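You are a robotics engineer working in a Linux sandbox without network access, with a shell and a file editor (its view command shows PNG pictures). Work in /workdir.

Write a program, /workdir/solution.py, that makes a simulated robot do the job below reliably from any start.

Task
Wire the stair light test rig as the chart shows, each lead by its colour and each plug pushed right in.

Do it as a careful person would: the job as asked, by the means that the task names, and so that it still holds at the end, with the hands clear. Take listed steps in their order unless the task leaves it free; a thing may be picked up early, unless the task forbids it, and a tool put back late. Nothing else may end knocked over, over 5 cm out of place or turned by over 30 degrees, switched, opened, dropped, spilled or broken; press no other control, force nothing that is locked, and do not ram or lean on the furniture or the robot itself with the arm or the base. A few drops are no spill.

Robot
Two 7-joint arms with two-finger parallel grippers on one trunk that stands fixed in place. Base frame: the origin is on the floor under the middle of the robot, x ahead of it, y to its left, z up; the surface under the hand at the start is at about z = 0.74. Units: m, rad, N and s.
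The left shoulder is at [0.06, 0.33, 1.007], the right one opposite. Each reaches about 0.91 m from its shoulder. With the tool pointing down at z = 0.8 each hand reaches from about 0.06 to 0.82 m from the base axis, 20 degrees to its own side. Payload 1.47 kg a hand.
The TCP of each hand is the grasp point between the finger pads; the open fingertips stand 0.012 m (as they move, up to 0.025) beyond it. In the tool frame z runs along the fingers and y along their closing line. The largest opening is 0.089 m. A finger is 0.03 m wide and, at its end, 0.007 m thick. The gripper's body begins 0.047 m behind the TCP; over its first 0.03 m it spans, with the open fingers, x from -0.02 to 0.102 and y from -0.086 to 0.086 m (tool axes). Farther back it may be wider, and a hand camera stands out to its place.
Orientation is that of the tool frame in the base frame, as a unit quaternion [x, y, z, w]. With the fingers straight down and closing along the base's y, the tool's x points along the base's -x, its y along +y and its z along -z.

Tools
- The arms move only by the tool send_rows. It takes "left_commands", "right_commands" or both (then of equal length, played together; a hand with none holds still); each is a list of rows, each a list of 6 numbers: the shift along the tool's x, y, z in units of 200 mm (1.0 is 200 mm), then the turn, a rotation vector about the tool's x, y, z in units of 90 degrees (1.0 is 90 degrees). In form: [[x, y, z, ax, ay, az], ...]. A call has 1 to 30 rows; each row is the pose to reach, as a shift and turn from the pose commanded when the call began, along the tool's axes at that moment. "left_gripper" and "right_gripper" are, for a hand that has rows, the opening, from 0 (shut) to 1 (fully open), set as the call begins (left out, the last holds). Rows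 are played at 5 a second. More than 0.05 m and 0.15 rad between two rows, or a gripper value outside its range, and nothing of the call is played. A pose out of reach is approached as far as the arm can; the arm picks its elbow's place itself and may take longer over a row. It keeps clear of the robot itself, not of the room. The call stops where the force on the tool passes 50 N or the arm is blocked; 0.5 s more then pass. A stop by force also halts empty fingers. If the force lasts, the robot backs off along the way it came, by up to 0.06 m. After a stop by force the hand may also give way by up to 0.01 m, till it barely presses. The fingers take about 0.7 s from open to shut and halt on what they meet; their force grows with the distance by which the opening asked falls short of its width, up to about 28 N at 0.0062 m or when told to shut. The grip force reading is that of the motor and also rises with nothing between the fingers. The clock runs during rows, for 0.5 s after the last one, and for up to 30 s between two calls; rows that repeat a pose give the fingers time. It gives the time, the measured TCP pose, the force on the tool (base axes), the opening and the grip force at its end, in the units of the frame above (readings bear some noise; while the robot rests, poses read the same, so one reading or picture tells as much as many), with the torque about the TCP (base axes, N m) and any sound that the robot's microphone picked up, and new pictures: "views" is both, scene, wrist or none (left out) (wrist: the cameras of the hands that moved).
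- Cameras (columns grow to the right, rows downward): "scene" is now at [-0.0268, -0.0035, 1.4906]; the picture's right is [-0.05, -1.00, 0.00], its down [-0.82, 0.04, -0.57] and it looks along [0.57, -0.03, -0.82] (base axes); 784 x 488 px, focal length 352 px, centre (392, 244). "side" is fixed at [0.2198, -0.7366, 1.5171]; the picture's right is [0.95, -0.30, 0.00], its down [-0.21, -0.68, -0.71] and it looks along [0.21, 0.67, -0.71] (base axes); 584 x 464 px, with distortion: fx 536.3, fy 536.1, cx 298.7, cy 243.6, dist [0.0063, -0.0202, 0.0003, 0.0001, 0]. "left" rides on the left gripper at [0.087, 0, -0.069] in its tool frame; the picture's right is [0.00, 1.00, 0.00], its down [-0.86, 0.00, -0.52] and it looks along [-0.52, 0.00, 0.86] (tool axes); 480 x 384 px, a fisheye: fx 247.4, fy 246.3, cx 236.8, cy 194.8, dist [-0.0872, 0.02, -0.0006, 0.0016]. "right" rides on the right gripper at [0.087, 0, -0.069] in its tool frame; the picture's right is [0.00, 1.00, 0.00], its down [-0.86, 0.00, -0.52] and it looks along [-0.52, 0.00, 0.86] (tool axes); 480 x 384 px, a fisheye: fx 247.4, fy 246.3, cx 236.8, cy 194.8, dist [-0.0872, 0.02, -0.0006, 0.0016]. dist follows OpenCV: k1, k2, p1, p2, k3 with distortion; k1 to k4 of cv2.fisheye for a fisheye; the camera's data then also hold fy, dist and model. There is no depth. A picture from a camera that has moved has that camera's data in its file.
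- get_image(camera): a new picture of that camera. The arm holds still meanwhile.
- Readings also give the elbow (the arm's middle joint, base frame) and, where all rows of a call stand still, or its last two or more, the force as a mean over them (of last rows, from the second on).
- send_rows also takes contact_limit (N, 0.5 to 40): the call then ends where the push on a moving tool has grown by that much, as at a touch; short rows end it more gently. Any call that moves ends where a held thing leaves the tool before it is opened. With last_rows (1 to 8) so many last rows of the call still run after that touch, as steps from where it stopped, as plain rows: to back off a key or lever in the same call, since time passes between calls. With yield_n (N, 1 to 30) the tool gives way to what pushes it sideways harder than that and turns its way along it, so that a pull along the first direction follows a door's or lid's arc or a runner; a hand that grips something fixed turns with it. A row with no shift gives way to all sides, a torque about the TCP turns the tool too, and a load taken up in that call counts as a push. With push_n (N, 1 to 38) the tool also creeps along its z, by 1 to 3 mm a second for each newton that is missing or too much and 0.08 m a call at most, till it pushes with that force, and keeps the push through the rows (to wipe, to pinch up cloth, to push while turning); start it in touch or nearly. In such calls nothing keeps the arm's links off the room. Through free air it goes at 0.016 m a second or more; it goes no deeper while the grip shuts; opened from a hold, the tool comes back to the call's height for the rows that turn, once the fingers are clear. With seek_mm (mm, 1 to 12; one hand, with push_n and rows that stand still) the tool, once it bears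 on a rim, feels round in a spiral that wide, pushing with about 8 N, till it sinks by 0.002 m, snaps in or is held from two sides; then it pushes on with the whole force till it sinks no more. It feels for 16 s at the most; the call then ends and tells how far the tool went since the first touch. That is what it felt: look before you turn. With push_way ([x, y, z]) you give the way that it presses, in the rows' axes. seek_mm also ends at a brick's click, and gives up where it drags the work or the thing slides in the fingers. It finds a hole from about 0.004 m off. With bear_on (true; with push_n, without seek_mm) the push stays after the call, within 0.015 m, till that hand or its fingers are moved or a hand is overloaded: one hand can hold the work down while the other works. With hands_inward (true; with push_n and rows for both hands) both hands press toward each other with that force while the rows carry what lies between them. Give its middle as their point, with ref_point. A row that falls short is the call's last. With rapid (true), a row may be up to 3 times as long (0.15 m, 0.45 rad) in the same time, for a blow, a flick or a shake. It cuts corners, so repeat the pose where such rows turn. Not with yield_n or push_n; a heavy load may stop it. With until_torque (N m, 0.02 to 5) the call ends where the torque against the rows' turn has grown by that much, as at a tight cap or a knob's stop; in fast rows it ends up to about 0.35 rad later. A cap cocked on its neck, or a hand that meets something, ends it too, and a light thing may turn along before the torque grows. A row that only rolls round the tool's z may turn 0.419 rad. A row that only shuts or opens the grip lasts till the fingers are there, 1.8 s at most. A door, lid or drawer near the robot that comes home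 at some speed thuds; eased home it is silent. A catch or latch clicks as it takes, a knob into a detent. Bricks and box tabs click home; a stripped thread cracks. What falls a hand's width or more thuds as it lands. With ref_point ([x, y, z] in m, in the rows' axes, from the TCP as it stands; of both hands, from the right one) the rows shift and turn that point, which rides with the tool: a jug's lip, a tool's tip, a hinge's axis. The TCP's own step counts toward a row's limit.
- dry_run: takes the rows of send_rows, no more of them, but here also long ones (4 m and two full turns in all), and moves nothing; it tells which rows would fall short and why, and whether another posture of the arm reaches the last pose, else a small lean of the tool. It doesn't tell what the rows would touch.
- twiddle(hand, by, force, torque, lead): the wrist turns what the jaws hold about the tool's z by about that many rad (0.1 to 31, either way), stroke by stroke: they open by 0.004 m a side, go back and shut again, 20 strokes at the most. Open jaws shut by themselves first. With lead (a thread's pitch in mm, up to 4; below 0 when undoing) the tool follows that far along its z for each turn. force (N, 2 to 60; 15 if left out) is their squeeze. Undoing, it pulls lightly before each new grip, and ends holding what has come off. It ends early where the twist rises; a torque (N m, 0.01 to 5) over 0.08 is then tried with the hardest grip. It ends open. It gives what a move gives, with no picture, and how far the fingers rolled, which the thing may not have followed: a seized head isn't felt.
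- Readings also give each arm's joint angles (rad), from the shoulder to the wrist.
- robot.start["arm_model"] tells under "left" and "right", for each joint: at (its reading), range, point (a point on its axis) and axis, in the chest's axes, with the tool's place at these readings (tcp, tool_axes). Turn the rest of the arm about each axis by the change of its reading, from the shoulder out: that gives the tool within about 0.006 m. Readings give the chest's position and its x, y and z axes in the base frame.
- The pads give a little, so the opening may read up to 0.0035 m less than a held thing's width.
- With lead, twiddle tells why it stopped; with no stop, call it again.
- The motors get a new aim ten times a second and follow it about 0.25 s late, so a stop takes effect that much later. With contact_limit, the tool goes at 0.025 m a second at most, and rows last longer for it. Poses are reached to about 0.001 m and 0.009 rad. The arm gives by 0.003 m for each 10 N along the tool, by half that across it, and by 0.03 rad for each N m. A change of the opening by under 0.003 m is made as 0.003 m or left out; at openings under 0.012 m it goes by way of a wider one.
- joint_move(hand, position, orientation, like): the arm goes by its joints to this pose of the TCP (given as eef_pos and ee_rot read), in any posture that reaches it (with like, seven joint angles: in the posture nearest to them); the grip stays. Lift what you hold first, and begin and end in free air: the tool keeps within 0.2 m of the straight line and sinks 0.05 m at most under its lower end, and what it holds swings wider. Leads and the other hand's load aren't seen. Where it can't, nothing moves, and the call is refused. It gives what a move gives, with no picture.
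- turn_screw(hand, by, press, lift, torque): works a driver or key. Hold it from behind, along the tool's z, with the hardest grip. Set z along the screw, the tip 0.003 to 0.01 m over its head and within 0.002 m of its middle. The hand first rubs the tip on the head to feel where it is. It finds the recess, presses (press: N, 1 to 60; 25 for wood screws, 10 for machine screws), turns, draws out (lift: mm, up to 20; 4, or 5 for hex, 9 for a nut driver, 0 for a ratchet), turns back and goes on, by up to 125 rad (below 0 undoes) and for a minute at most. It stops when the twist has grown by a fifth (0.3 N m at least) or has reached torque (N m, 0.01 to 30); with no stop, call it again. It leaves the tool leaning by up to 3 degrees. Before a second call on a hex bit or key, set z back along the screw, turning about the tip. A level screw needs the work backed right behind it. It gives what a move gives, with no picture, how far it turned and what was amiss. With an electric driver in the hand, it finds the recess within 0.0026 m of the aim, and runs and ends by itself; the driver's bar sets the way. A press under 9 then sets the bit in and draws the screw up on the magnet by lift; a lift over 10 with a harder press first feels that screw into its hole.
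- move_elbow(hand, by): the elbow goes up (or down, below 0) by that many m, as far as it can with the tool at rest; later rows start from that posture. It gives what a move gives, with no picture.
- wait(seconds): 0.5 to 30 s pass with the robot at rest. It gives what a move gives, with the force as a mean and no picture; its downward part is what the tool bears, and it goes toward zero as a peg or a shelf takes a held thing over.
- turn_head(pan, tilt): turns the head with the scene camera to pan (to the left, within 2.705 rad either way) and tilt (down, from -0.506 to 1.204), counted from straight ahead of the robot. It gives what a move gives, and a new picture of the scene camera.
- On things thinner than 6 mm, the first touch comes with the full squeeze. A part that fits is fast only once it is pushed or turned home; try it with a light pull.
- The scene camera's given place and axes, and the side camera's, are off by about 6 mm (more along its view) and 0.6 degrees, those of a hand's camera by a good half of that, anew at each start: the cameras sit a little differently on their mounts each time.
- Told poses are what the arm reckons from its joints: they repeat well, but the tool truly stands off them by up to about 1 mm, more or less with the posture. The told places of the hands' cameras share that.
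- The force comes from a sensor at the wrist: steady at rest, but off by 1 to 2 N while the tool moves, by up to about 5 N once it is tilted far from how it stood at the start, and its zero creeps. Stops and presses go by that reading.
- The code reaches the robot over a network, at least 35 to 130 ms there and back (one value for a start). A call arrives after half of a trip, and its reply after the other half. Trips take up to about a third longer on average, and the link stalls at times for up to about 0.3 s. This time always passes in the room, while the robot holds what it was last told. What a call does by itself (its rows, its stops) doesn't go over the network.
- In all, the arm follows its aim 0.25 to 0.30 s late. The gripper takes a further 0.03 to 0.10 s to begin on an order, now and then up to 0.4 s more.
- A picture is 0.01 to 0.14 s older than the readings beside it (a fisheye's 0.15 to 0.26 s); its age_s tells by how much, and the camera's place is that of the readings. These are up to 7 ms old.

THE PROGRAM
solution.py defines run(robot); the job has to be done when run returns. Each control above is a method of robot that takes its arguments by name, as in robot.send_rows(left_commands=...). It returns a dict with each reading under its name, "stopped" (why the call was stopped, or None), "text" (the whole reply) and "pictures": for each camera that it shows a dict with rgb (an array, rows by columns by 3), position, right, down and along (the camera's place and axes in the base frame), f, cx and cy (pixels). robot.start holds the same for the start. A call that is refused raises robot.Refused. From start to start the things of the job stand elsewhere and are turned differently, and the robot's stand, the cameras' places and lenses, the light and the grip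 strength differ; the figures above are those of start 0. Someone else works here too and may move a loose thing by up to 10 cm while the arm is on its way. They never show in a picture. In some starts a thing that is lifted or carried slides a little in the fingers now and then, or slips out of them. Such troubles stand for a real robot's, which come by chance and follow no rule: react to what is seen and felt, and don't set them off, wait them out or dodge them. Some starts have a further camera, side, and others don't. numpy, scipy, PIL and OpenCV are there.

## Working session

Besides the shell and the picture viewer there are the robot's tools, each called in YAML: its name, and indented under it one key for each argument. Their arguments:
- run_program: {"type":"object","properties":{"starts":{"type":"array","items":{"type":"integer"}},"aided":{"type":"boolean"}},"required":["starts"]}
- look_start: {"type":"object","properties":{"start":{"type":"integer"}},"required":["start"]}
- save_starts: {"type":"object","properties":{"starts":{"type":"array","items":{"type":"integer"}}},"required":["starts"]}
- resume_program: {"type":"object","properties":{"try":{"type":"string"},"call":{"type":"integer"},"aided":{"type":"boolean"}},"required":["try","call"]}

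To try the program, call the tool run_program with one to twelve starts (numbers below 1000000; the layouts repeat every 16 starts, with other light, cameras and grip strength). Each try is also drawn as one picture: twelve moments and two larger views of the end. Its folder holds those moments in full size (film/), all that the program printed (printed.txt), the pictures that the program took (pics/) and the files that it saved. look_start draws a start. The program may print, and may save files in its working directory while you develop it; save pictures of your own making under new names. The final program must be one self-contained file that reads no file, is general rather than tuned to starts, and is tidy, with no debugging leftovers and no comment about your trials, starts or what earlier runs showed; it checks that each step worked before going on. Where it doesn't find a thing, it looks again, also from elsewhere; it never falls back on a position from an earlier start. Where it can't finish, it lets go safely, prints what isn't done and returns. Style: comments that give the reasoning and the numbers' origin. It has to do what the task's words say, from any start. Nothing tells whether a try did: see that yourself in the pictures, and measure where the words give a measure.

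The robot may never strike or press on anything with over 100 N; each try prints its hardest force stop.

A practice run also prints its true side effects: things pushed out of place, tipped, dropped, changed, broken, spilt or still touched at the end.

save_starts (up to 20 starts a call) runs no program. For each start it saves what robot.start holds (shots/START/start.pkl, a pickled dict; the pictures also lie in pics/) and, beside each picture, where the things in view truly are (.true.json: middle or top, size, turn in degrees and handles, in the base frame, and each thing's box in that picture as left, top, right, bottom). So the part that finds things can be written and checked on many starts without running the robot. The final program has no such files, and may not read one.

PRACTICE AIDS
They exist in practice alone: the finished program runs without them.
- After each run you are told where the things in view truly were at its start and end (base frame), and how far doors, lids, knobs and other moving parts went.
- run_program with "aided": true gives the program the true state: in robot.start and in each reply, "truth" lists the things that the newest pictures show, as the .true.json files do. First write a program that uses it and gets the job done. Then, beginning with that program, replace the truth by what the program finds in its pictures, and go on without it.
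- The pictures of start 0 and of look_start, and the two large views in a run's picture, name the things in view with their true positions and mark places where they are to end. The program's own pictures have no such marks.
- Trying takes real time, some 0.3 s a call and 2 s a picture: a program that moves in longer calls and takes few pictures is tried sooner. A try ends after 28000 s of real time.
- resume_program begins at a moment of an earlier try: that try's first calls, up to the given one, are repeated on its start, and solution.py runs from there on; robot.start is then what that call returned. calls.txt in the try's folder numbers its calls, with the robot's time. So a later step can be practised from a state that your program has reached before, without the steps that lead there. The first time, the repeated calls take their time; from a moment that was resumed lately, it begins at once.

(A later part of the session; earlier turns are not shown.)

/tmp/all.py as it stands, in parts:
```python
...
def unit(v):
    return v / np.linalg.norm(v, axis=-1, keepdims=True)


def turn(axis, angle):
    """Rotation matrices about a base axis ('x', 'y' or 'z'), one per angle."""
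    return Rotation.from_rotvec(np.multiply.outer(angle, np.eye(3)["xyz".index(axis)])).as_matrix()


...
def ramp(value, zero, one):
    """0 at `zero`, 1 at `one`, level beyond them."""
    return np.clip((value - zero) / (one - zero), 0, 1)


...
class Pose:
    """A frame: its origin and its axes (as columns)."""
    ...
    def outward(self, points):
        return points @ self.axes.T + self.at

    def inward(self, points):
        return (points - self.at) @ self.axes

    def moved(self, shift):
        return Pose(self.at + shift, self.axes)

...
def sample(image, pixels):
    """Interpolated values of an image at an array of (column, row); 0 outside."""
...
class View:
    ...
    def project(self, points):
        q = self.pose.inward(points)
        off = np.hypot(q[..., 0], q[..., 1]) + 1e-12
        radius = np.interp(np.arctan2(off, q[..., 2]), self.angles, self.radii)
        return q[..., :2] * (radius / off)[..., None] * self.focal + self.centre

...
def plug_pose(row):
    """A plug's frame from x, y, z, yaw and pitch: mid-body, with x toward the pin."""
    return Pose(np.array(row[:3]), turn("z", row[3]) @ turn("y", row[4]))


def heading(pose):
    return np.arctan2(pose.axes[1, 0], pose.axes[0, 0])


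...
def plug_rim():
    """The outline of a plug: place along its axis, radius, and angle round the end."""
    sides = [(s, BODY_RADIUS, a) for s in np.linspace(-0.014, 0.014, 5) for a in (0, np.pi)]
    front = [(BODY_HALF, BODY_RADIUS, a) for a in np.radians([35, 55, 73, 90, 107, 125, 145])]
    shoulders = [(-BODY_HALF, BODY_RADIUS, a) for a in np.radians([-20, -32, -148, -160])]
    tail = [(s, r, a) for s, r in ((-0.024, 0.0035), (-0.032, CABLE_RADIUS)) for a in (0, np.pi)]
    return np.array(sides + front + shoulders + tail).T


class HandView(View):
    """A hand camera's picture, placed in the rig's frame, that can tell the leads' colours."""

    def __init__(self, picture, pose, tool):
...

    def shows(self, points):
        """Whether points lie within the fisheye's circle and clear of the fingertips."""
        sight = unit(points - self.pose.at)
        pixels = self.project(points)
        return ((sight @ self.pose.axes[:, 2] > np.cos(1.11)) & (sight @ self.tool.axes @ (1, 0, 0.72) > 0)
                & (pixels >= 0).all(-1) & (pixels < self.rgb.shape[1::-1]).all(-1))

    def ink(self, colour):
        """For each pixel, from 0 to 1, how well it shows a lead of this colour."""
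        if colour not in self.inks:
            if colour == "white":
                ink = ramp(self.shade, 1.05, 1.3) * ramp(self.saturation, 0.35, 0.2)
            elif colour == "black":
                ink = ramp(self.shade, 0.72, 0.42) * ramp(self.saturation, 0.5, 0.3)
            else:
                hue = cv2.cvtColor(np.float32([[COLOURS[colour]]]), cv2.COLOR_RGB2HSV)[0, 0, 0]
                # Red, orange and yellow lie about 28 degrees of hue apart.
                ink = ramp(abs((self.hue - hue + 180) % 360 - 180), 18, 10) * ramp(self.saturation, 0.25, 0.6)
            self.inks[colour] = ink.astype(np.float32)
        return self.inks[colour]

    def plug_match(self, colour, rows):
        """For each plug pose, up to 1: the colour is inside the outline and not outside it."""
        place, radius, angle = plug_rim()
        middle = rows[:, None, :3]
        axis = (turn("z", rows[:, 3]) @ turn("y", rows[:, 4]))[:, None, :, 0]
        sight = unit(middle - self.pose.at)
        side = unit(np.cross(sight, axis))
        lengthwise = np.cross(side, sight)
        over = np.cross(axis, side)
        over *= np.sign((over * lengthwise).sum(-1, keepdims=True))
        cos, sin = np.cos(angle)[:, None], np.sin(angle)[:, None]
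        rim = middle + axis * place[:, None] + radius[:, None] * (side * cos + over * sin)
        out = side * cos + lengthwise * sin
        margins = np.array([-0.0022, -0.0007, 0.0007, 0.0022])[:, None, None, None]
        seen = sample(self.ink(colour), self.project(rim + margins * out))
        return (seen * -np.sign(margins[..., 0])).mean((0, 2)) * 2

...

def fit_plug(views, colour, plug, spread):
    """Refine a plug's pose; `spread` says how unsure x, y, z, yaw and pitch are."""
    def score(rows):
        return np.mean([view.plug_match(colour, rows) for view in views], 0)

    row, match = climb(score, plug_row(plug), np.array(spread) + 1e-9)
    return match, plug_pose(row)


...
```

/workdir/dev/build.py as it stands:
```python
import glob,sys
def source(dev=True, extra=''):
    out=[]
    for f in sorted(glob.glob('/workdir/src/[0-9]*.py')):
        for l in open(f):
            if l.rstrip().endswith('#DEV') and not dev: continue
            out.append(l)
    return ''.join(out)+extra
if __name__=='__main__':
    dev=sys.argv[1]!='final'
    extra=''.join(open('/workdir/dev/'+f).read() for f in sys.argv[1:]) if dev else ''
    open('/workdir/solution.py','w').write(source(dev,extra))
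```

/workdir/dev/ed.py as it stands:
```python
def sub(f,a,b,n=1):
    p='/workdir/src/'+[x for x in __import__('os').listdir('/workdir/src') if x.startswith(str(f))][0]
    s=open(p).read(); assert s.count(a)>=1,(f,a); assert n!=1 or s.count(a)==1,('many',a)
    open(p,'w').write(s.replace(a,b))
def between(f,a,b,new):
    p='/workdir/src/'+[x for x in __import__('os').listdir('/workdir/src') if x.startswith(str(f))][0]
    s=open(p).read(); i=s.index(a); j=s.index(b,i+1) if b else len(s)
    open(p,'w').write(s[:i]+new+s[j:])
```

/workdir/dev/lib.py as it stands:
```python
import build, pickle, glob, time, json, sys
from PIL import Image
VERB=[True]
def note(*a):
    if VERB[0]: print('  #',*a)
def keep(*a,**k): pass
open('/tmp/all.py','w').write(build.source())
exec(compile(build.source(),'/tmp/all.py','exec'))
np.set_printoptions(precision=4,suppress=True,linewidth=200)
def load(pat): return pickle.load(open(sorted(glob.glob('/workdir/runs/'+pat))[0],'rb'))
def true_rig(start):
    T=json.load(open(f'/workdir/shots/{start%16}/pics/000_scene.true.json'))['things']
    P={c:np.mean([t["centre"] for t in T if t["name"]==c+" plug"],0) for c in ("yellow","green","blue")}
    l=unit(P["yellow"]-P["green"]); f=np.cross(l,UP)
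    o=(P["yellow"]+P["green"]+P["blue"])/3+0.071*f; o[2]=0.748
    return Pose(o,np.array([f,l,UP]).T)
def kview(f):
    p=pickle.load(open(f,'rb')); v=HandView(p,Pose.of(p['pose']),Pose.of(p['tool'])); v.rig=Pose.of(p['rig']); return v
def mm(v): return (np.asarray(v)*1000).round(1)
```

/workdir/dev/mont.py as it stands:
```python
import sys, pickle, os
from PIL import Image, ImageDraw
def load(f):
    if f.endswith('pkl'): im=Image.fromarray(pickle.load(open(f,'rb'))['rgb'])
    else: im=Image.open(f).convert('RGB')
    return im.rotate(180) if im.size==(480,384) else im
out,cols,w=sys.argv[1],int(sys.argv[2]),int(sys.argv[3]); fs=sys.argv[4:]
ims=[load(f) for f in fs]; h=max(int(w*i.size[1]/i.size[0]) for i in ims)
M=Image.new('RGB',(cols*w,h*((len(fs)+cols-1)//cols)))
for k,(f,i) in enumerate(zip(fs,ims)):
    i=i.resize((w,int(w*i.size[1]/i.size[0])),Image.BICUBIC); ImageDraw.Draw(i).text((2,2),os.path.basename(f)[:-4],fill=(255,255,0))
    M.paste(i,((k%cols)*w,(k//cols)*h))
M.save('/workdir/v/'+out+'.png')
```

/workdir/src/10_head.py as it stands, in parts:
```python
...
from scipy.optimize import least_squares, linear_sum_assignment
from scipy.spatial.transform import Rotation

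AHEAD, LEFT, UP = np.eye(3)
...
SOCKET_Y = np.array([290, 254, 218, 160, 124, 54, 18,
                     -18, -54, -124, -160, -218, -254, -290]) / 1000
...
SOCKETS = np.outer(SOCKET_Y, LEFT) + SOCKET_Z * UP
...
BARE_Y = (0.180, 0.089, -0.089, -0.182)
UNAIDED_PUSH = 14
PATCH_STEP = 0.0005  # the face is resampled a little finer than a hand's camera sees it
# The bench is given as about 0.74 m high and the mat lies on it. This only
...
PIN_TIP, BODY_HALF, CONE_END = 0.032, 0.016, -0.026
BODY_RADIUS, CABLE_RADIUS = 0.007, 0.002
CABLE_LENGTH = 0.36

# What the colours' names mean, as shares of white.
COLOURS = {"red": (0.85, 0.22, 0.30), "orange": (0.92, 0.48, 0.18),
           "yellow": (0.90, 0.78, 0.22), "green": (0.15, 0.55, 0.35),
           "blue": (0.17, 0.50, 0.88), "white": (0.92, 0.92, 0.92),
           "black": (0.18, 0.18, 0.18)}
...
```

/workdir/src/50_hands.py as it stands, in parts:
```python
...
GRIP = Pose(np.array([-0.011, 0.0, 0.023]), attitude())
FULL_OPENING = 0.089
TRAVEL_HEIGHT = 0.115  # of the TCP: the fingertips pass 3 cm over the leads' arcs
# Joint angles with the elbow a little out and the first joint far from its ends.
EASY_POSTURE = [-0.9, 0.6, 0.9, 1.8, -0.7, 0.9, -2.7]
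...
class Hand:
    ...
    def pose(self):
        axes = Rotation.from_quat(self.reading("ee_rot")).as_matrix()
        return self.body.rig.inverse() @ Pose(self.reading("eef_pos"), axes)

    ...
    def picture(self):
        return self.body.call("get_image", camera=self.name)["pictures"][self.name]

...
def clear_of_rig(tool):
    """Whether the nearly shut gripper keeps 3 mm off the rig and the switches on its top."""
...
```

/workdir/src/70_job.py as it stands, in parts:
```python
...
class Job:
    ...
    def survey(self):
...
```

View /workdir/v/a.png

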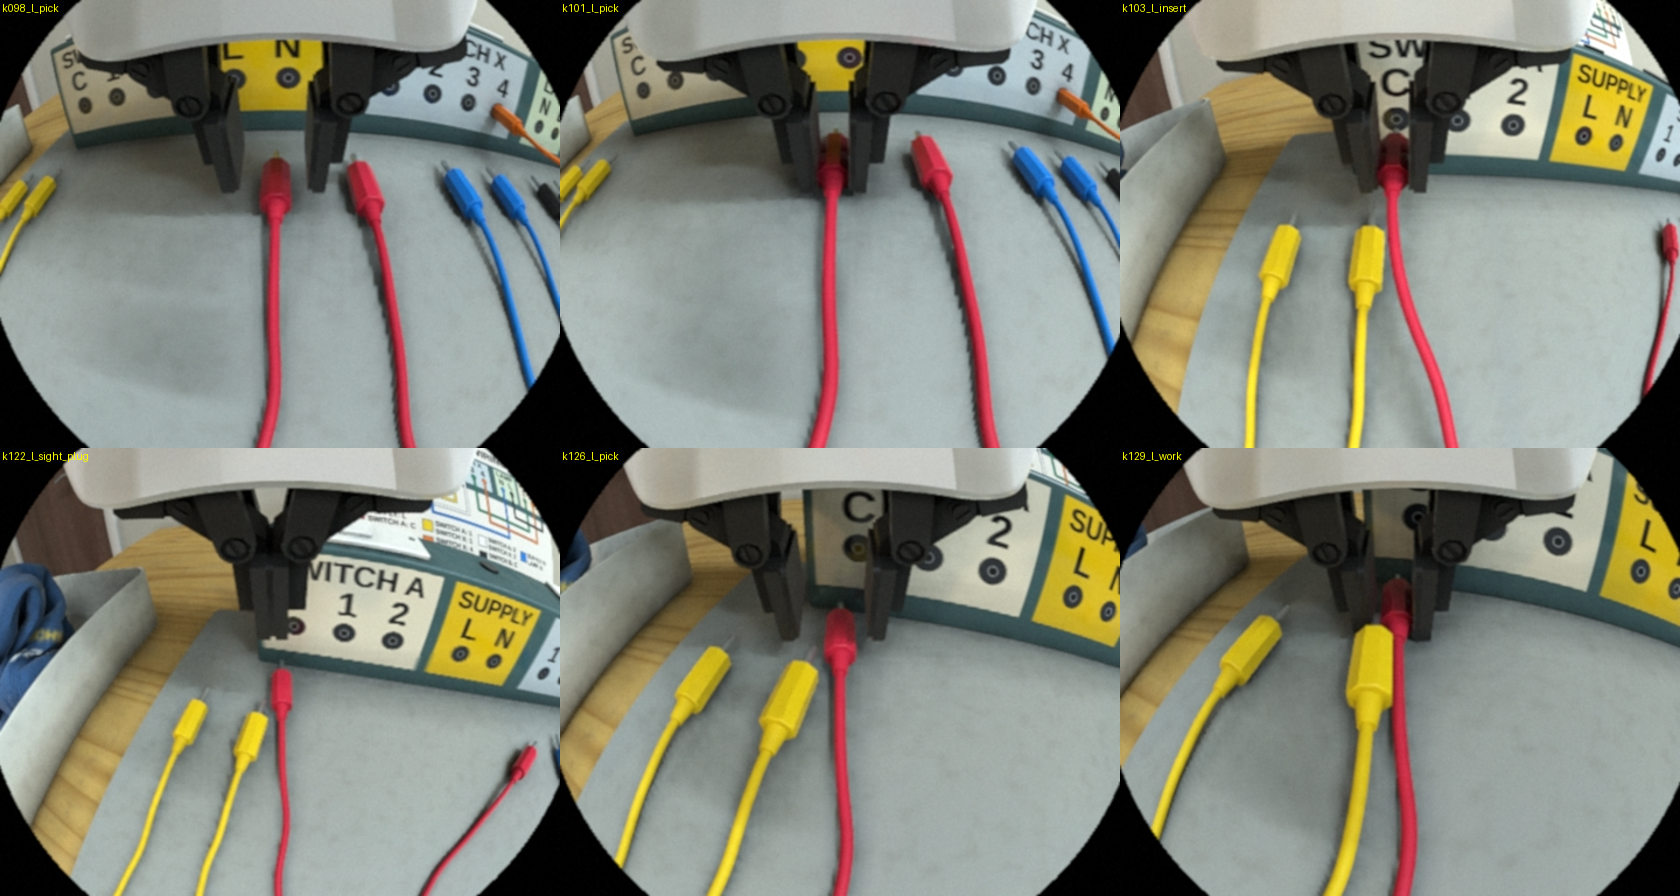

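```bash
cd /workdir; cat > dev/ins.py <<'E'
import re,sys,glob
for f in sorted(sum([glob.glob('/workdir/runs/'+p+'/log.txt') for p in sys.argv[1:]],[])):
    print(f.split('/')[-2])
    for blk in open(f).read().split('# =========')[1:]:
        L=blk.split('\n'); h=re.sub(r'\s+',' ',L[0]).replace('[ ','[')
        g=lambda k:[re.sub(r'\s+',' ',l) for l in L if k in l]
        nums=lambda s:[float(x) for x in re.findall(r'-?\d+\.\d*',s)]
        s=h.split()[0][:3]+' '+h.split()[-1]
        for k,idx in (('# stereo',(0,3,5)),('# shut',(0,1)),('# front',(0,1))):
            if g(k): n=nums(g(k)[0]); s+=f' {k[2:4]}'+str([n[i] for i in idx])
        at=lambda l:nums(re.search(r'at=\[[^]]*\]',l).group(0))
        F=lambda l:nums(re.search(r'F=\[[^]]*\]',l).group(0))
        c=[l for l in g('insert<wire') if 'n=14' in l or 'n=13' in l or 'n=15' in l]
        if c: a=at(c[-1]); s+=f' touch{a[0],a[2]}'
        if g('first touch'): s+=' seek'+str([round(1000*x,1) for x in nums(re.search(r'first touch: \[[^]]*\]',g('first touch')[0]).group(0))])
        for k in ('push<insert','push<press_home'):
            if g(k): s+=f' {k[5:8]}:n{len(g(k))} F{-min(F(l)[0] for l in g(k))} {at(g(k)[-1])[0],at(g(k)[-1])[2]}'+('S' if any('snap' in l for l in g(k)) else '-')
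        print('  ',s.replace(', ',','))
E
python3 dev/ins.py '007_*'
```

```text
007_start0
   ora -54.0 st[0.82,7.4,44.0] sh[0.83,-0.1] fr[0.87,0.2] touch(-29.7,64.8) ins:n4 F9.1 (-25.0,65.0)S
   ora -254.0 st[0.89,11.4,73.2] sh[0.82,-0.1] fr[0.85,-0.3] touch(-34.6,65.5) ins:n8 F9.7 (-25.1,65.4)S
   red 290.0 st[0.83,5.9,86.5] sh[0.68,-0.0] fr[0.73,2.0] touch(-38.0,64.7) ins:n9 F11.3 (-26.7,64.5)S
   red 160.0 st[0.87,7.4,98.4] sh[0.85,-1.2] fr[0.64,1.8] touch(-37.4,64.8) ins:n10 F18.5 (-28.7,64.6)- pre:n7 F19.0 (-25.6,59.9)S
   blu -124.0 st[0.88,9.5,87.6] sh[0.74,-0.5] fr[0.81,-2.1] touch(-36.1,65.2) ins:n9 F17.0 (-28.4,64.9)- pre:n7 F16.6 (-25.8,59.3)S
   blu 124.0 st[0.9,9.7,106.3] sh[0.81,0.3] fr[0.66,2.1] touch(-31.8,64.7) ins:n7 F13.2 (-25.7,64.6)S
   whi 18.0 st[0.8,8.7,163.3] sh[0.21,-0.5] fr[0.27,1.6] touch(-29.6,65.4) ins:n7 F10.0 (-23.9,65.4)S
   whi 218.0 st[0.35,5.4,137.7] sh[0.21,-6.6] fr[0.21,1.0] touch(-38.6,65.5) seek[12.2,-0.1,1.8] ins:n5 F9.9 (-21.9,67.5)S
   gre -218.0 st[0.77,3.3,145.4] sh[0.64,2.5] fr[0.6,4.0] touch(-38.2,64.9) seek[6.1,0.1,-0.4] ins:n5 F15.4 (-30.6,64.8)- pre:n8 F18.5 (-24.3,60.7)S
   gre -18.0 st[0.72,6.9,97.1] sh[0.62,0.0] fr[0.6,0.9] touch(-39.0,65.5) seek[5.6,-0.1,0.1] ins:n7 F20.4 (-30.3,64.9)- pre:n8 F22.7 (-25.4,60.3)S
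007_start11
   ora -54.0 st[0.87,6.9,57.9] sh[0.82,-2.0] fr[0.8,-2.0] touch(-36.0,65.1) ins:n9 F15.8 (-24.9,65.2)S
   ora -254.0 st[0.87,9.6,58.6] sh[0.76,0.3] fr[0.81,-0.7] touch(-29.6,62.0) ins:n6 F12.9 (-24.2,62.1)S
   red 290.0 st[0.86,8.0,102.9] sh[0.65,-0.7] fr[0.78,-1.9] touch(-31.3,65.6) ins:n5 F9.2 (-27.0,65.6)S
   red 160.0 st[0.88,9.0,80.1] sh[0.83,0.1] fr[0.62,2.6] touch(-31.8,65.4) ins:n5 F9.8 (-28.1,65.3)S
   blu -124.0 st[0.84,8.4,83.2] sh[0.74,-0.4] fr[0.73,0.4] touch(-31.2,64.7) ins:n5 F9.6 (-27.0,65.0)S
   blu 124.0 st[0.89,7.8,47.9] sh[0.81,-0.8] fr[0.69,0.5] touch(-35.1,65.2) ins:n9 F11.8 (-24.9,65.3)S
   whi 18.0
   whi 18.0
   whi 18.0
   whi 18.0
007_start13
   ora -54.0 st[0.84,6.2,60.8] sh[0.81,-2.1] fr[0.79,-1.8] touch(-37.5,64.5) ins:n10 F13.1 (-25.6,64.8)S
   ora -254.0 st[0.86,8.3,44.2] sh[0.76,-1.1] fr[0.78,-1.8] touch(-36.8,64.6) ins:n10 F14.2 (-24.2,64.6)S
   red 290.0 st[0.83,6.3,88.6] sh[0.61,-1.1] fr[0.73,-3.0] touch(-35.3,64.8) ins:n8 F17.5 (-29.2,65.0)- pre:n6 F15.8 (-26.7,60.4)S
   red 160.0 st[0.91,7.2,73.2] sh[0.83,-1.1] fr[0.56,1.6] touch(-31.1,64.9) ins:n5 F8.0 (-26.6,64.8)S
   blu -124.0 st[0.85,7.3,49.3] sh[0.8,-0.8] fr[0.86,-0.5] touch(-37.0,64.4) ins:n9 F17.9 (-29.2,64.7)- pre:n9 F25.2 (-24.2,59.7)S
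   blu 124.0 st[0.89,6.9,54.6] sh[0.77,-3.9] fr[0.66,-1.6] touch(-41.5,64.7) seek[6.4,-0.2,0.7] ins:n6 F14.8 (-25.0,65.8)S
   whi 18.0 st[0.59,4.0,157.6] sh[0.19,1.1] fr[0.21,-0.0] touch(-39.7,64.7) seek[6.7,0.4,1.8] ins:n9 F19.5 (-26.8,66.0)- pre:n8 F23.0 (-27.3,59.2)S
   whi 218.0 st[0.28,5.0,97.1] sh[0.1,5.4] fr[0.2,-1.1] touch(-40.4,65.9) seek[13.1,-0.8,1.4] ins:n5 F9.6 (-23.1,67.0)S
   yel 54.0 st[0.83,6.0,22.9] sh[0.82,-3.3] fr[0.78,-3.3] touch(-41.6,64.8) seek[6.2,-0.1,0.6] ins:n7 F14.9 (-25.2,65.1)S
   yel 254.0 st[0.86,7.8,36.3] sh[0.74,-1.4] fr[0.76,-3.1] touch(-30.0,64.8) ins:n5 F8.8 (-25.2,64.9)S
   gre -218.0 st[0.8,4.0,141.9] sh[0.63,2.2] fr[0.65,2.3] touch(-37.6,64.7) ins:n8 F15.4 (-30.9,64.6)- pre:n8 F22.2 (-25.9,59.3)S
007_start6
   ora -54.0 st[0.85,7.4,61.8] sh[0.75,-2.8] fr[0.78,-2.9] touch(-29.8,65.7) ins:n6 F11.5 (-24.0,65.6)S
   ora -254.0 st[0.9,11.4,94.2] sh[0.78,-0.8] fr[0.77,-0.3] touch(-36.3,65.9) ins:n8 F17.0 (-29.7,65.6)- pre:n5 F16.6 (-27.3,60.2)S
   red 290.0 st[0.83,7.8,118.1] sh[0.64,-0.3] fr[0.67,-2.5] touch(-44.0,64.8) seek[5.7,0.4,1.3]
   red 290.0 st[0.72,6.3,10.1]
   red 290.0 st[0.84,8.8,88.2]
```

```bash
cd /workdir/dev; grep -h "# calibrated" ../runs/00[4-7]*/log.txt | cut -c1-40 | head -20; cat > t7.py <<'E'
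from lib import *
VERB[0]=False
chart="red yellow white red blue yellow white green orange blue black green orange black".split()
for run in sys.argv[1:]:
    fs=sorted(glob.glob(f'/workdir/runs/{run}/k*survey.pkl'))[-4:]
    V=[kview(f) for f in fs]
    T=[t for v in V for t in v.picture['truth'] or [] if 'plug' in t['name']]
    out=[]
    for i,c in enumerate(chart):
        v=min(V,key=lambda v:abs(v.pose.at[1]-SOCKET_Y[i]))
        p=Pose(SOCKETS[i]-BODY_HALF*AHEAD,np.eye(3))
        m,s=fit_plug([v],c,p,(0.003,0.001,0,0.02,0))
        tr=[v.rig.inward(np.array(t['centre'])) for t in T if np.linalg.norm(v.rig.inward(np.array(t['centre']))-p.at)<0.015]
        out.append(f"{c[:3]} {m:.2f} {mm(s.at-p.at)[0]}"+(f" T{mm(tr[0])[0]+13:.0f}" if tr else ""))
    print(run,' | '.join(out))
E
python3 t7.py 007_start0 007_start13 007_start11; cd ../runs/007_start13; python3 ../../dev/mont.py a 2 720 $(ls k*survey.pkl | tail -4)
```

```text
  # calibrated [9, 7, 9, 7] 14 [-9.4  4.
  # calibrated [9, 7, 9, 7] 14 [ -6.9 -1
  # calibrated [9, 7, 8, 7] 14 [-3.2 -8.
  # calibrated [8, 7, 8, 7] 14 [ -7.7  1
  # calibrated [7, 9, 7, 9] 14 [-9.7  5.
  # calibrated [7, 9, 7, 9] 14 [ -7.5 -1
  # calibrated [7, 9, 7, 8] 14 [-3.5 -9.
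  # calibrated [7, 9, 7, 9] 14 [-16.7   
  # calibrated [7, 9, 7, 9] 14 [-9.6  4.
  # calibrated [6, 9, 7, 9] 14 [ -7.7 -1
  # calibrated [7, 9, 7, 9] 14 [-3.4 -9.
  # calibrated [7, 9, 7, 9] 14 [-16.4   
007_start0 red 0.81 -0.1 T0 | yel 0.00 0.0 | whi 0.62 5.6 T0 | red 0.71 -1.7 T0 | blu 0.78 0.5 T2 | yel 0.00 0.0 | whi 0.65 7.1 T2 | gre 0.77 0.3 T1 | ora 0.84 -0.2 | blu 0.79 -0.0 T1 | bla 0.25 -0.1 | gre 0.70 0.0 T2 | ora 0.76 1.3 | bla 0.30 0.5
007_start13 red 0.83 1.1 T-0 | yel 0.77 1.8 T-0 | whi 0.58 7.0 T1 | red 0.74 -1.5 T1 | blu 0.82 -0.8 T1 | yel 0.82 0.1 T1 | whi 0.68 5.8 T2 | gre 0.00 0.0 | ora 0.84 0.2 | blu 0.80 0.9 T2 | bla 0.29 0.3 | gre 0.76 0.4 T2 | ora 0.79 1.6 | bla 0.34 -0.0
007_start11 red 0.83 0.2 T0 | yel 0.00 0.0 | whi 0.17 -11.7 | red 0.76 -1.9 T0 | blu 0.80 -1.8 T0 | yel 0.00 0.0 | whi 0.16 4.8 | gre 0.00 0.0 | ora 0.82 0.6 | blu 0.83 0.7 T2 | bla 0.23 -0.6 | gre 0.00 0.0 | ora 0.80 0.7 | bla 0.29 -0.6
```

View /workdir/v/a.png

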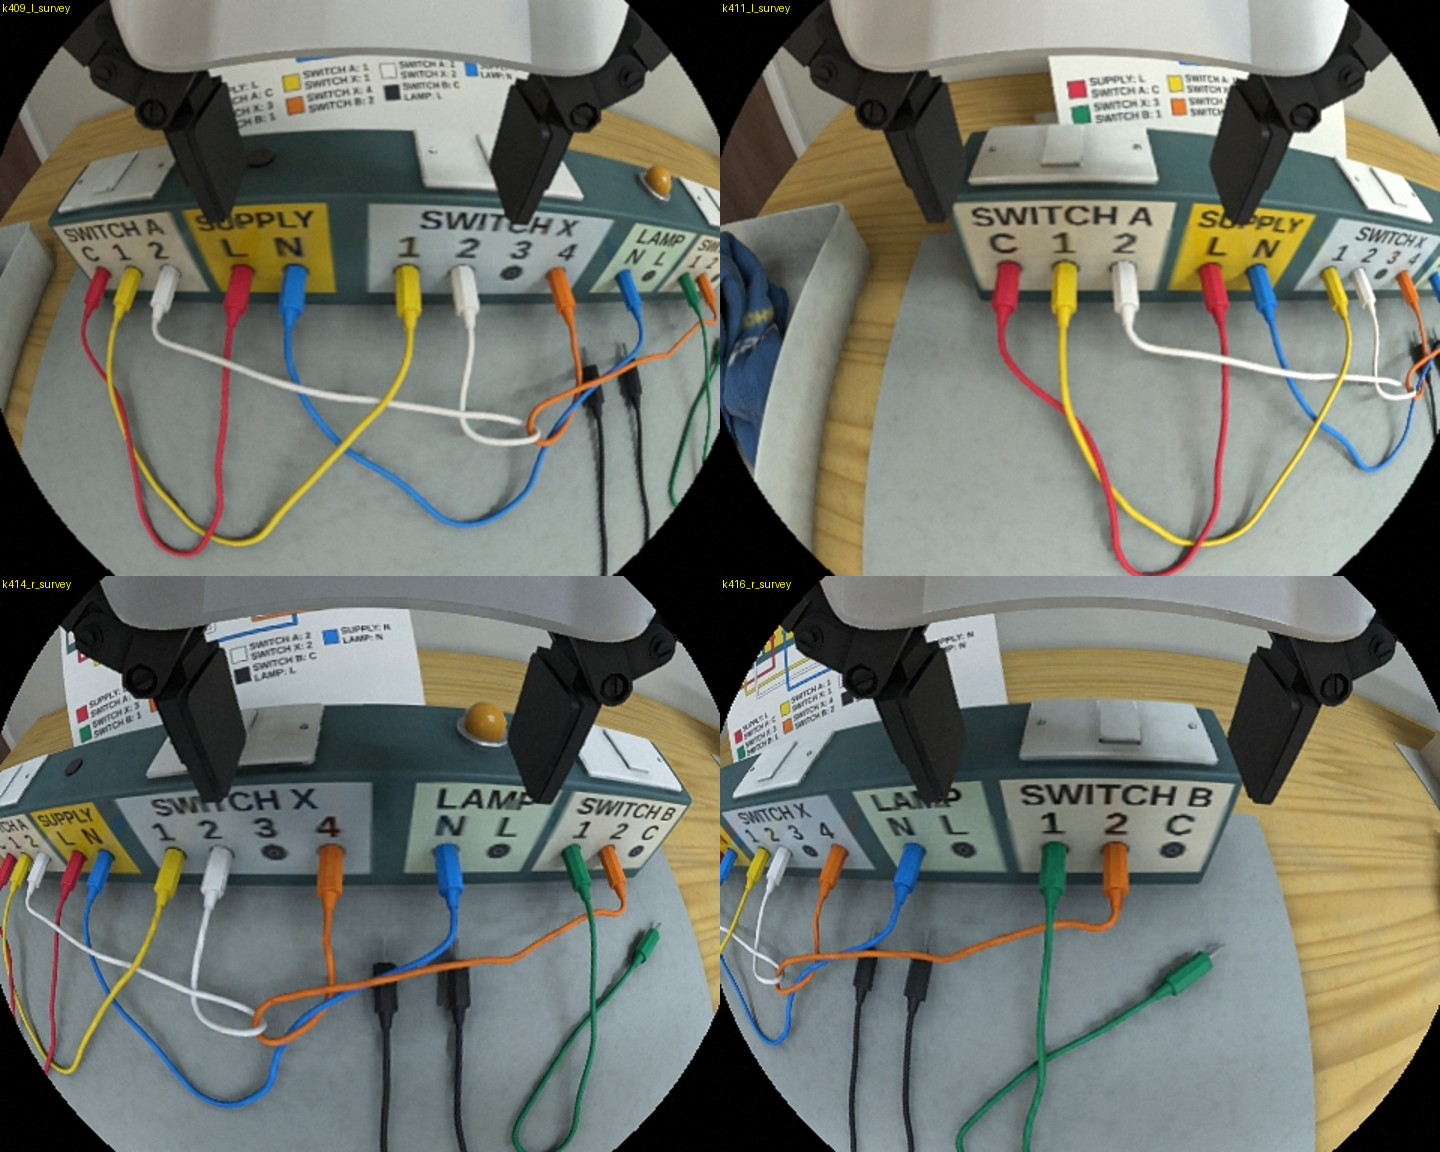

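```bash
cd /workdir/dev; cat > ../src/60_plan.py <<'E'
# ------------------------------------------------------------------- planning

def lead_options(plugs, sockets, wired):
    """Cost and first step (plug, socket) of each way to wire one lead.

    A wired lead stands out in a loop over the row of loose plugs; `wired` holds the
    sockets of each. A cost of 1 is that of taking a plug from right under a cable.
    The cables are springy: carrying one plug off swings the other round on the mat,
    by about 1 rad if it passes over it, and drags it along from about 0.26 m on.
    """
    ends = np.sort(SOCKET_Y[np.array(wired, int).reshape(-1, 2)])
    strands = ends + 0.09 * (ends[:, ::-1] - ends)  # by that row, a loop has narrowed this much

    def crowding(y, swing, cables):
        return (1 + 2 * swing) * ramp(abs(cables - y), 0.03 + 0.025 * swing, 0).sum()

    def depth_in_loops(y):
        return np.minimum(y - strands[:, 0], strands[:, 1] - y)

    for (plug, *other_plug), (socket, *other_socket) in itertools.product(
            itertools.permutations(plugs), itertools.permutations(sockets)):
        here, there = plug.at[1], SOCKET_Y[socket]
        cost = crowding(here, min(abs(heading(plug)), 1), strands) + 0.1 * abs(there - here)
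        if other_plug and other_socket:
            beside = other_plug[0].at[1]
            dragged = np.clip(beside, there - 0.26, there + 0.26)
            swing = 1 if (there - here) * (beside - here) > 0 else min(abs(there - here) / 0.25, 1)
            cost += crowding(dragged, swing, np.append(strands, there)) + 40 * abs(dragged - beside)
            cost += 2 * ((beside - here) * (SOCKET_Y[other_socket[0]] - there) < 0)  # the lead would curl
            # Under a loop, the lead has to be drawn through it. Astride one of its
            # strands, that strand has to be pushed across a plug, or the two leads link.
            less, more = np.sort([depth_in_loops(here), depth_in_loops(dragged)], 0)
            cost += 3 * abs(there - here) * (more > 0).sum() + 100 * np.minimum(-less, more).clip(0).sum()
        yield cost, (plug, socket)


def next_step(chart, loose, filled):
    """The plug and socket to do next, or None; `loose` lists the plugs of each colour.

    One lead is finished before the next is begun, so that the cables don't plait.
    """
    def sockets(colour):
        return [i for i, name in enumerate(chart) if name == colour]

    def free(colour):
        return [i for i in sockets(colour) if i not in filled]

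    @functools.cache
    def cheapest(colours):
        if not colours:
            return 0, None
        wired = [sockets(colour) for colour in COLOURS if colour in wanted - colours or not free(colour)]
        return min(((cost + cheapest(colours - {colour})[0], step) for colour in sorted(colours)
                    for cost, step in lead_options(loose[colour], free(colour), wired)), key=lambda way: way[0])

    wanted = frozenset(colour for colour in loose if loose[colour] and free(colour))
    wanted = frozenset(colour for colour in wanted if len(free(colour)) == 1) or wanted
    return cheapest(wanted)[1]


def trace_loop(view, colour, sockets):
    """Points along a wired lead: the way from plug to plug that keeps most to its colour."""
    x, y = np.meshgrid(np.arange(CONE_END - BODY_HALF, -0.24, -0.003), np.arange(-0.39, 0.39, 0.003))
    points = np.stack([x, y, np.full(x.shape, LOOP_HEIGHT)], -1)
    ink = sample(cv2.dilate(view.ink(colour), np.ones((3, 3))), view.project(points))
    cost = np.where(view.frames(points), 1 / (0.03 + ink), 3).ravel()  # out of the picture, it may be anywhere
    points = points.reshape(-1, 3)
    a, b = KDTree(points).query_pairs(0.007, output_type="ndarray").T
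    steps = coo_matrix(((cost[a] + cost[b]) * np.linalg.norm(points[a] - points[b], axis=1), (a, b)), 2 * cost.shape)
    first, last = (np.linalg.norm(points - SOCKETS[i], axis=1).argmin() for i in sockets)
    _, before = dijkstra(steps, directed=False, indices=first, return_predecessors=True)
    path = [last]
    while path[-1] != first:
        path.append(before[path[-1]])
    return points[path]


def encloses(loop, point):
    """Whether a point lies between a wired lead and the rig."""
    outline = np.vstack([loop[0] * LEFT, loop, loop[-1] * LEFT])[:, :2]
    return cv2.pointPolygonTest(outline.astype(np.float32), point[:2].tolist(), False) > 0


def way_in(tool, loops, inside):
    """How far off `tool` the shut fingers must come down to get past the wired leads.

    From there they slide across and push any cable before them. `inside` says for each
    loop on which side to come down: if one plug of a lead came up through a loop and
    the other didn't, the two leads would be linked.
    """
    tips = tool.outward(FINGERTIPS)
    level = turn("z", heading(tool))

    def merit(shift):
        room, wrong = 0.008, 0
        for colour, loop in loops.items():
            gaps = abs((loop - tips - shift) @ level)[:, :2] - (0.018, 0.007)  # round the two fingers
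            room = min(room, gaps.max(1).min())
            wrong += colour in inside and encloses(loop, tips + shift) != inside[colour]
        return room - 0.1 * np.linalg.norm(shift) - 0.008 * wrong

    steps = np.arange(-10, 11) * 0.004
    shifts = (level @ (x, y, 0) for x in steps for y in steps)
    return max((shift for shift in shifts if clear_of_rig(tool.moved(shift))), key=merit, default=np.zeros(3))


E
cat > e1.py <<'E'
from ed import *
sub(10,"from scipy.spatial.transform","from scipy.sparse import coo_matrix\nfrom scipy.sparse.csgraph import dijkstra\nfrom scipy.spatial import KDTree\nfrom scipy.spatial.transform")
sub(10,"UNAIDED_PUSH = 14\n","")
sub(10,"CABLE_LENGTH = 0.36\n","LOOP_HEIGHT = 0.037  # a wired lead is stiff enough to stand out nearly level\n")
between(40,"    def shows(self","    def ink(",'''    def frames(self, points):
        """Whether points lie within the picture and the fisheye's circle."""
        pixels = self.project(points)
        return ((unit(points - self.pose.at) @ self.pose.axes[:, 2] > np.cos(1.11))
                & (pixels >= 0).all(-1) & (pixels < self.rgb.shape[1::-1]).all(-1))

    def shows(self, points):
        """Whether points are in the picture, on the near side of the line of sight past the fingertips."""
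        return self.frames(points) & ((points - self.pose.at) @ self.tool.axes @ (1, 0, 0.72) > 0)

''')
sub(40,'''    def plug_match(self, colour, rows):
        """For each plug pose, up to 1: the colour is inside the outline and not outside it."""
        place, radius, angle = plug_rim()
''','''    def plug_match(self, colour, rows, rim=RIM):
        """For each plug pose, up to 1: the colour is inside the outline and not outside it."""
        place, radius, angle = rim
''')
sub(40,'''    return np.array(sides + front + shoulders + tail).T
''','''    return np.array(sides + front + shoulders + tail).T


RIM = plug_rim()
REAR_RIM = RIM[:, RIM[0] < -0.01]  # all of a seated plug that shows against the mat
''')
sub(40,"def fit_plug(views, colour, plug, spread):","def fit_plug(views, colour, plug, spread, rim=RIM):")
sub(40,"view.plug_match(colour, rows) for","view.plug_match(colour, rows, rim) for")
sub(50,"FULL_OPENING = 0.089\n","FULL_OPENING = 0.089\nFINGERTIPS = np.array([0.0, 0.0, 0.025])\n")
E
python3 e1.py; cat > t8.py <<'E'
from lib import *
VERB[0]=False
chart="red yellow white red blue yellow white green orange blue black green orange black".split()
L=dict(yellow=(346,302),orange=(238,194),red=(130,86),blue=(22,-22),black=(-86,-130),white=(-194,-238),green=(-302,-346))
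rng=np.random.default_rng(0)
for k in range(6):
    loose={c:[plug_pose([-.074,y/1000+rng.normal()*.0015,.007,0,0]) for y in v] for c,v in L.items()}; filled=set(); o=[]
    t=time.time()
    while (s:=next_step(chart,loose,filled)):
        p,i=s; filled.add(i); loose[chart[i]]=[q for q in loose[chart[i]] if q is not p]; o.append(f"{chart[i][:3]}{p.at[1]*1000:.0f}>{SOCKET_Y[i]*1000:.0f}")
    print(' '.join(o[::2]),round(time.time()-t,1))
E
python3 t8.py; sed -i 's/(0.003,0.001,0,0.02,0))/(0.003,0.001,0,0.02,0),REAR_RIM)/' t7.py; python3 t7.py 007_start0 007_start13 007_start11
```

```text
bla-132>-290 ora239>-54 red129>290 blu24>124 whi-238>18 gre-346>-218 yel346>254 0.1
ora237>-54 red131>290 whi-238>18 gre-347>-218 bla-87>-160 blu22>124 yel344>254 0.1
ora236>-54 red130>290 whi-236>18 gre-344>-218 bla-87>-160 blu22>124 yel345>254 0.1
bla-132>-290 ora238>-54 red132>290 blu25>124 whi-237>18 gre-345>-218 yel348>254 0.1
ora236>-54 red129>290 whi-236>18 gre-349>-218 bla-86>-160 blu25>124 yel347>254 0.1
ora240>-54 red133>290 whi-239>18 gre-348>-218 yel346>254 bla-86>-160 blu21>124 0.1
007_start0 red 0.85 1.4 T0 | yel 0.00 0.0 | whi 0.90 3.1 T0 | red 0.83 1.2 T0 | blu 0.84 2.5 T2 | yel 0.00 0.0 | whi 0.85 6.6 T2 | gre 0.85 3.0 T1 | ora 0.85 -0.4 | blu 0.85 1.4 T1 | bla 0.15 9.9 | gre 0.86 3.2 T2 | ora 0.81 1.0 | bla 0.22 8.5
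007_start13 red 0.85 2.0 T-0 | yel 0.83 1.0 T-0 | whi 0.90 4.1 T1 | red 0.85 1.2 T1 | blu 0.85 0.4 T1 | yel 0.86 0.6 T1 | whi 0.86 5.2 T2 | gre 0.00 0.0 | ora 0.88 1.4 | blu 0.89 2.2 T2 | bla 0.41 31.1 | gre 0.90 3.6 T2 | ora 0.84 2.2 | bla 0.23 9.0
007_start11 red 0.86 1.1 T0 | yel 0.00 0.0 | whi 0.00 0.0 | red 0.88 0.5 T0 | blu 0.86 0.3 T0 | yel 0.00 0.0 | whi 0.00 0.0 | gre 0.00 0.0 | ora 0.86 1.9 | blu 0.86 0.7 T2 | bla 0.11 9.9 | gre 0.00 0.0 | ora 0.84 1.2 | bla 0.19 8.4
```

```bash
cd /workdir/dev; python3 - <<'E'
from ed import *
sub(60,"cost += 3 * abs(there - here) * (more > 0).sum() + 100 * np.minimum(-less, more).clip(0).sum()","cost += (0.6 + 5 * abs(there - here)) * (more > 0).sum() + 100 * np.minimum(-less, more).clip(0).sum()")
E
python3 t8.py; cat > t9.py <<'E'
from lib import *
from PIL import ImageDraw
VERB[0]=False
chart="red yellow white red blue yellow white green orange blue black green orange black".split()
ims=[]
for f,cols in [(sorted(glob.glob('/workdir/runs/007_start13/k*sight*.pkl'))[i],c) for i,c in ((-7,'orange blue'),(-5,'orange blue'),(-2,'red white'),(-1,'orange blue'))]+[('/workdir/runs/007_start13/k414_r_survey.pkl','orange blue white yellow'),('/workdir/runs/007_start13/k409_l_survey.pkl','red blue white yellow')]:
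    v=kview(f); im=Image.fromarray(v.picture['rgb']); d=ImageDraw.Draw(im)
    t=time.time(); loops={}
    for c in cols.split():
        loops[c]=L=trace_loop(v,c,[i for i,n in enumerate(chart) if n==c])
        for p in v.project(L): d.ellipse([p[0]-1,p[1]-1,p[0]+1,p[1]+1],fill=(255,0,255))
    t1=time.time(); s=way_in(plug_pose([-.074,v.tool.at[1],.007,0,0])@GRIP,loops,{cols.split()[0]:True})
    print(f[-25:],round(t1-t,2),round(time.time()-t1,2),mm(s))
    im.save(f'/tmp/l{len(ims)}.png'); ims.append(f'/tmp/l{len(ims)}.png')
import os; os.system('python3 mont.py a 3 520 '+' '.join(ims))
E
python3 t9.py
```

```text
ora239>-54 red129>290 yel346>254 whi-238>18 bla-132>-290 blu24>124 gre-346>-218 0.1
ora237>-54 red131>290 whi-238>18 bla-87>-160 blu22>124 gre-347>-218 yel344>254 0.1
ora236>-54 red130>290 whi-236>18 bla-87>-160 blu22>124 gre-344>-218 yel345>254 0.1
ora238>-54 red132>290 yel348>254 whi-237>18 bla-85>-160 blu25>124 gre-345>-218 0.1
ora236>-54 red129>290 whi-236>18 bla-86>-160 blu25>124 gre-349>-218 yel347>254 0.1
ora240>-54 red133>290 whi-239>18 bla-86>-160 blu21>124 gre-348>-218 yel346>254 0.1
t13/k205_l_sight_plug.pkl 0.06 0.02 [ 12. -20.   0.]
t13/k284_l_sight_plug.pkl 0.06 0.02 [36. 12.  0.]
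t13/k332_l_sight_plug.pkl 0.05 0.02 [0. 0. 0.]
t13/k354_r_sight_plug.pkl 0.05 0.02 [0. 0. 0.]
start13/k414_r_survey.pkl 0.11 0.03 [32. -0.  0.]
start13/k409_l_survey.pkl 0.11 0.03 [24.  4.  0.]
```

View /workdir/v/a.png

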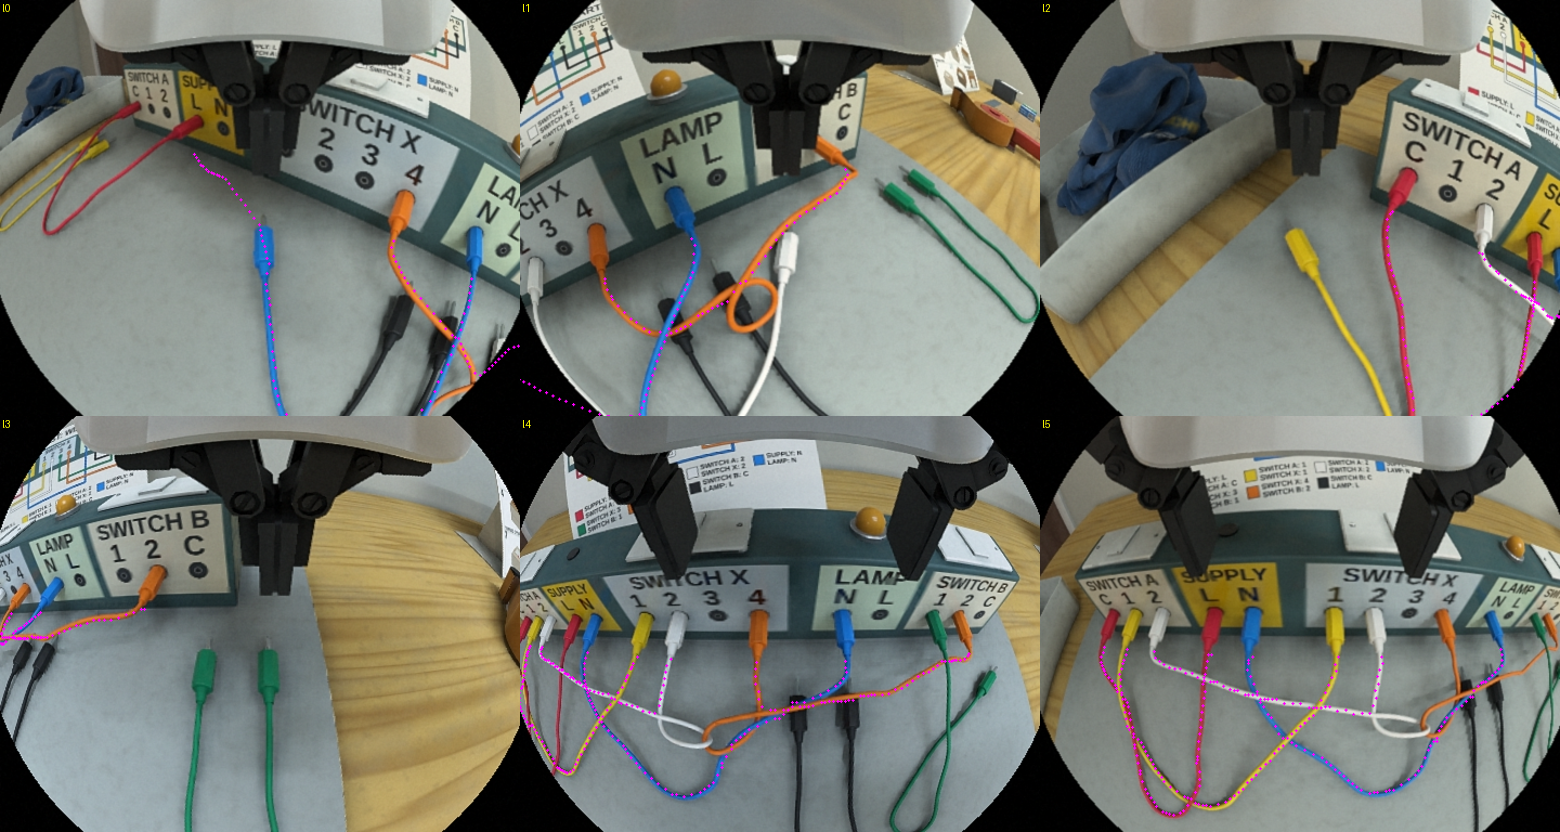

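```bash
cd /workdir/runs; ls 007_start13/film | head -20; python3 ../dev/mont.py a 4 440 $(for s in 0 11 13 6; do ls 007_start$s/k*wire.pkl | head -1;  ls 007_start$s/k*sight*.pkl | sed -n 2p; ls 007_start$s/k*wire.pkl | sed -n 2p; ls 007_start$s/k*r_survey.pkl | head -1; done)
```

```text
00_0s.png
01_22s.png
02_65s.png
03_90s.png
04_132s.png
05_176s.png
06_221s.png
07_289s.png
08_361s.png
09_447s.png
10_568s.png
11_696s.png
```

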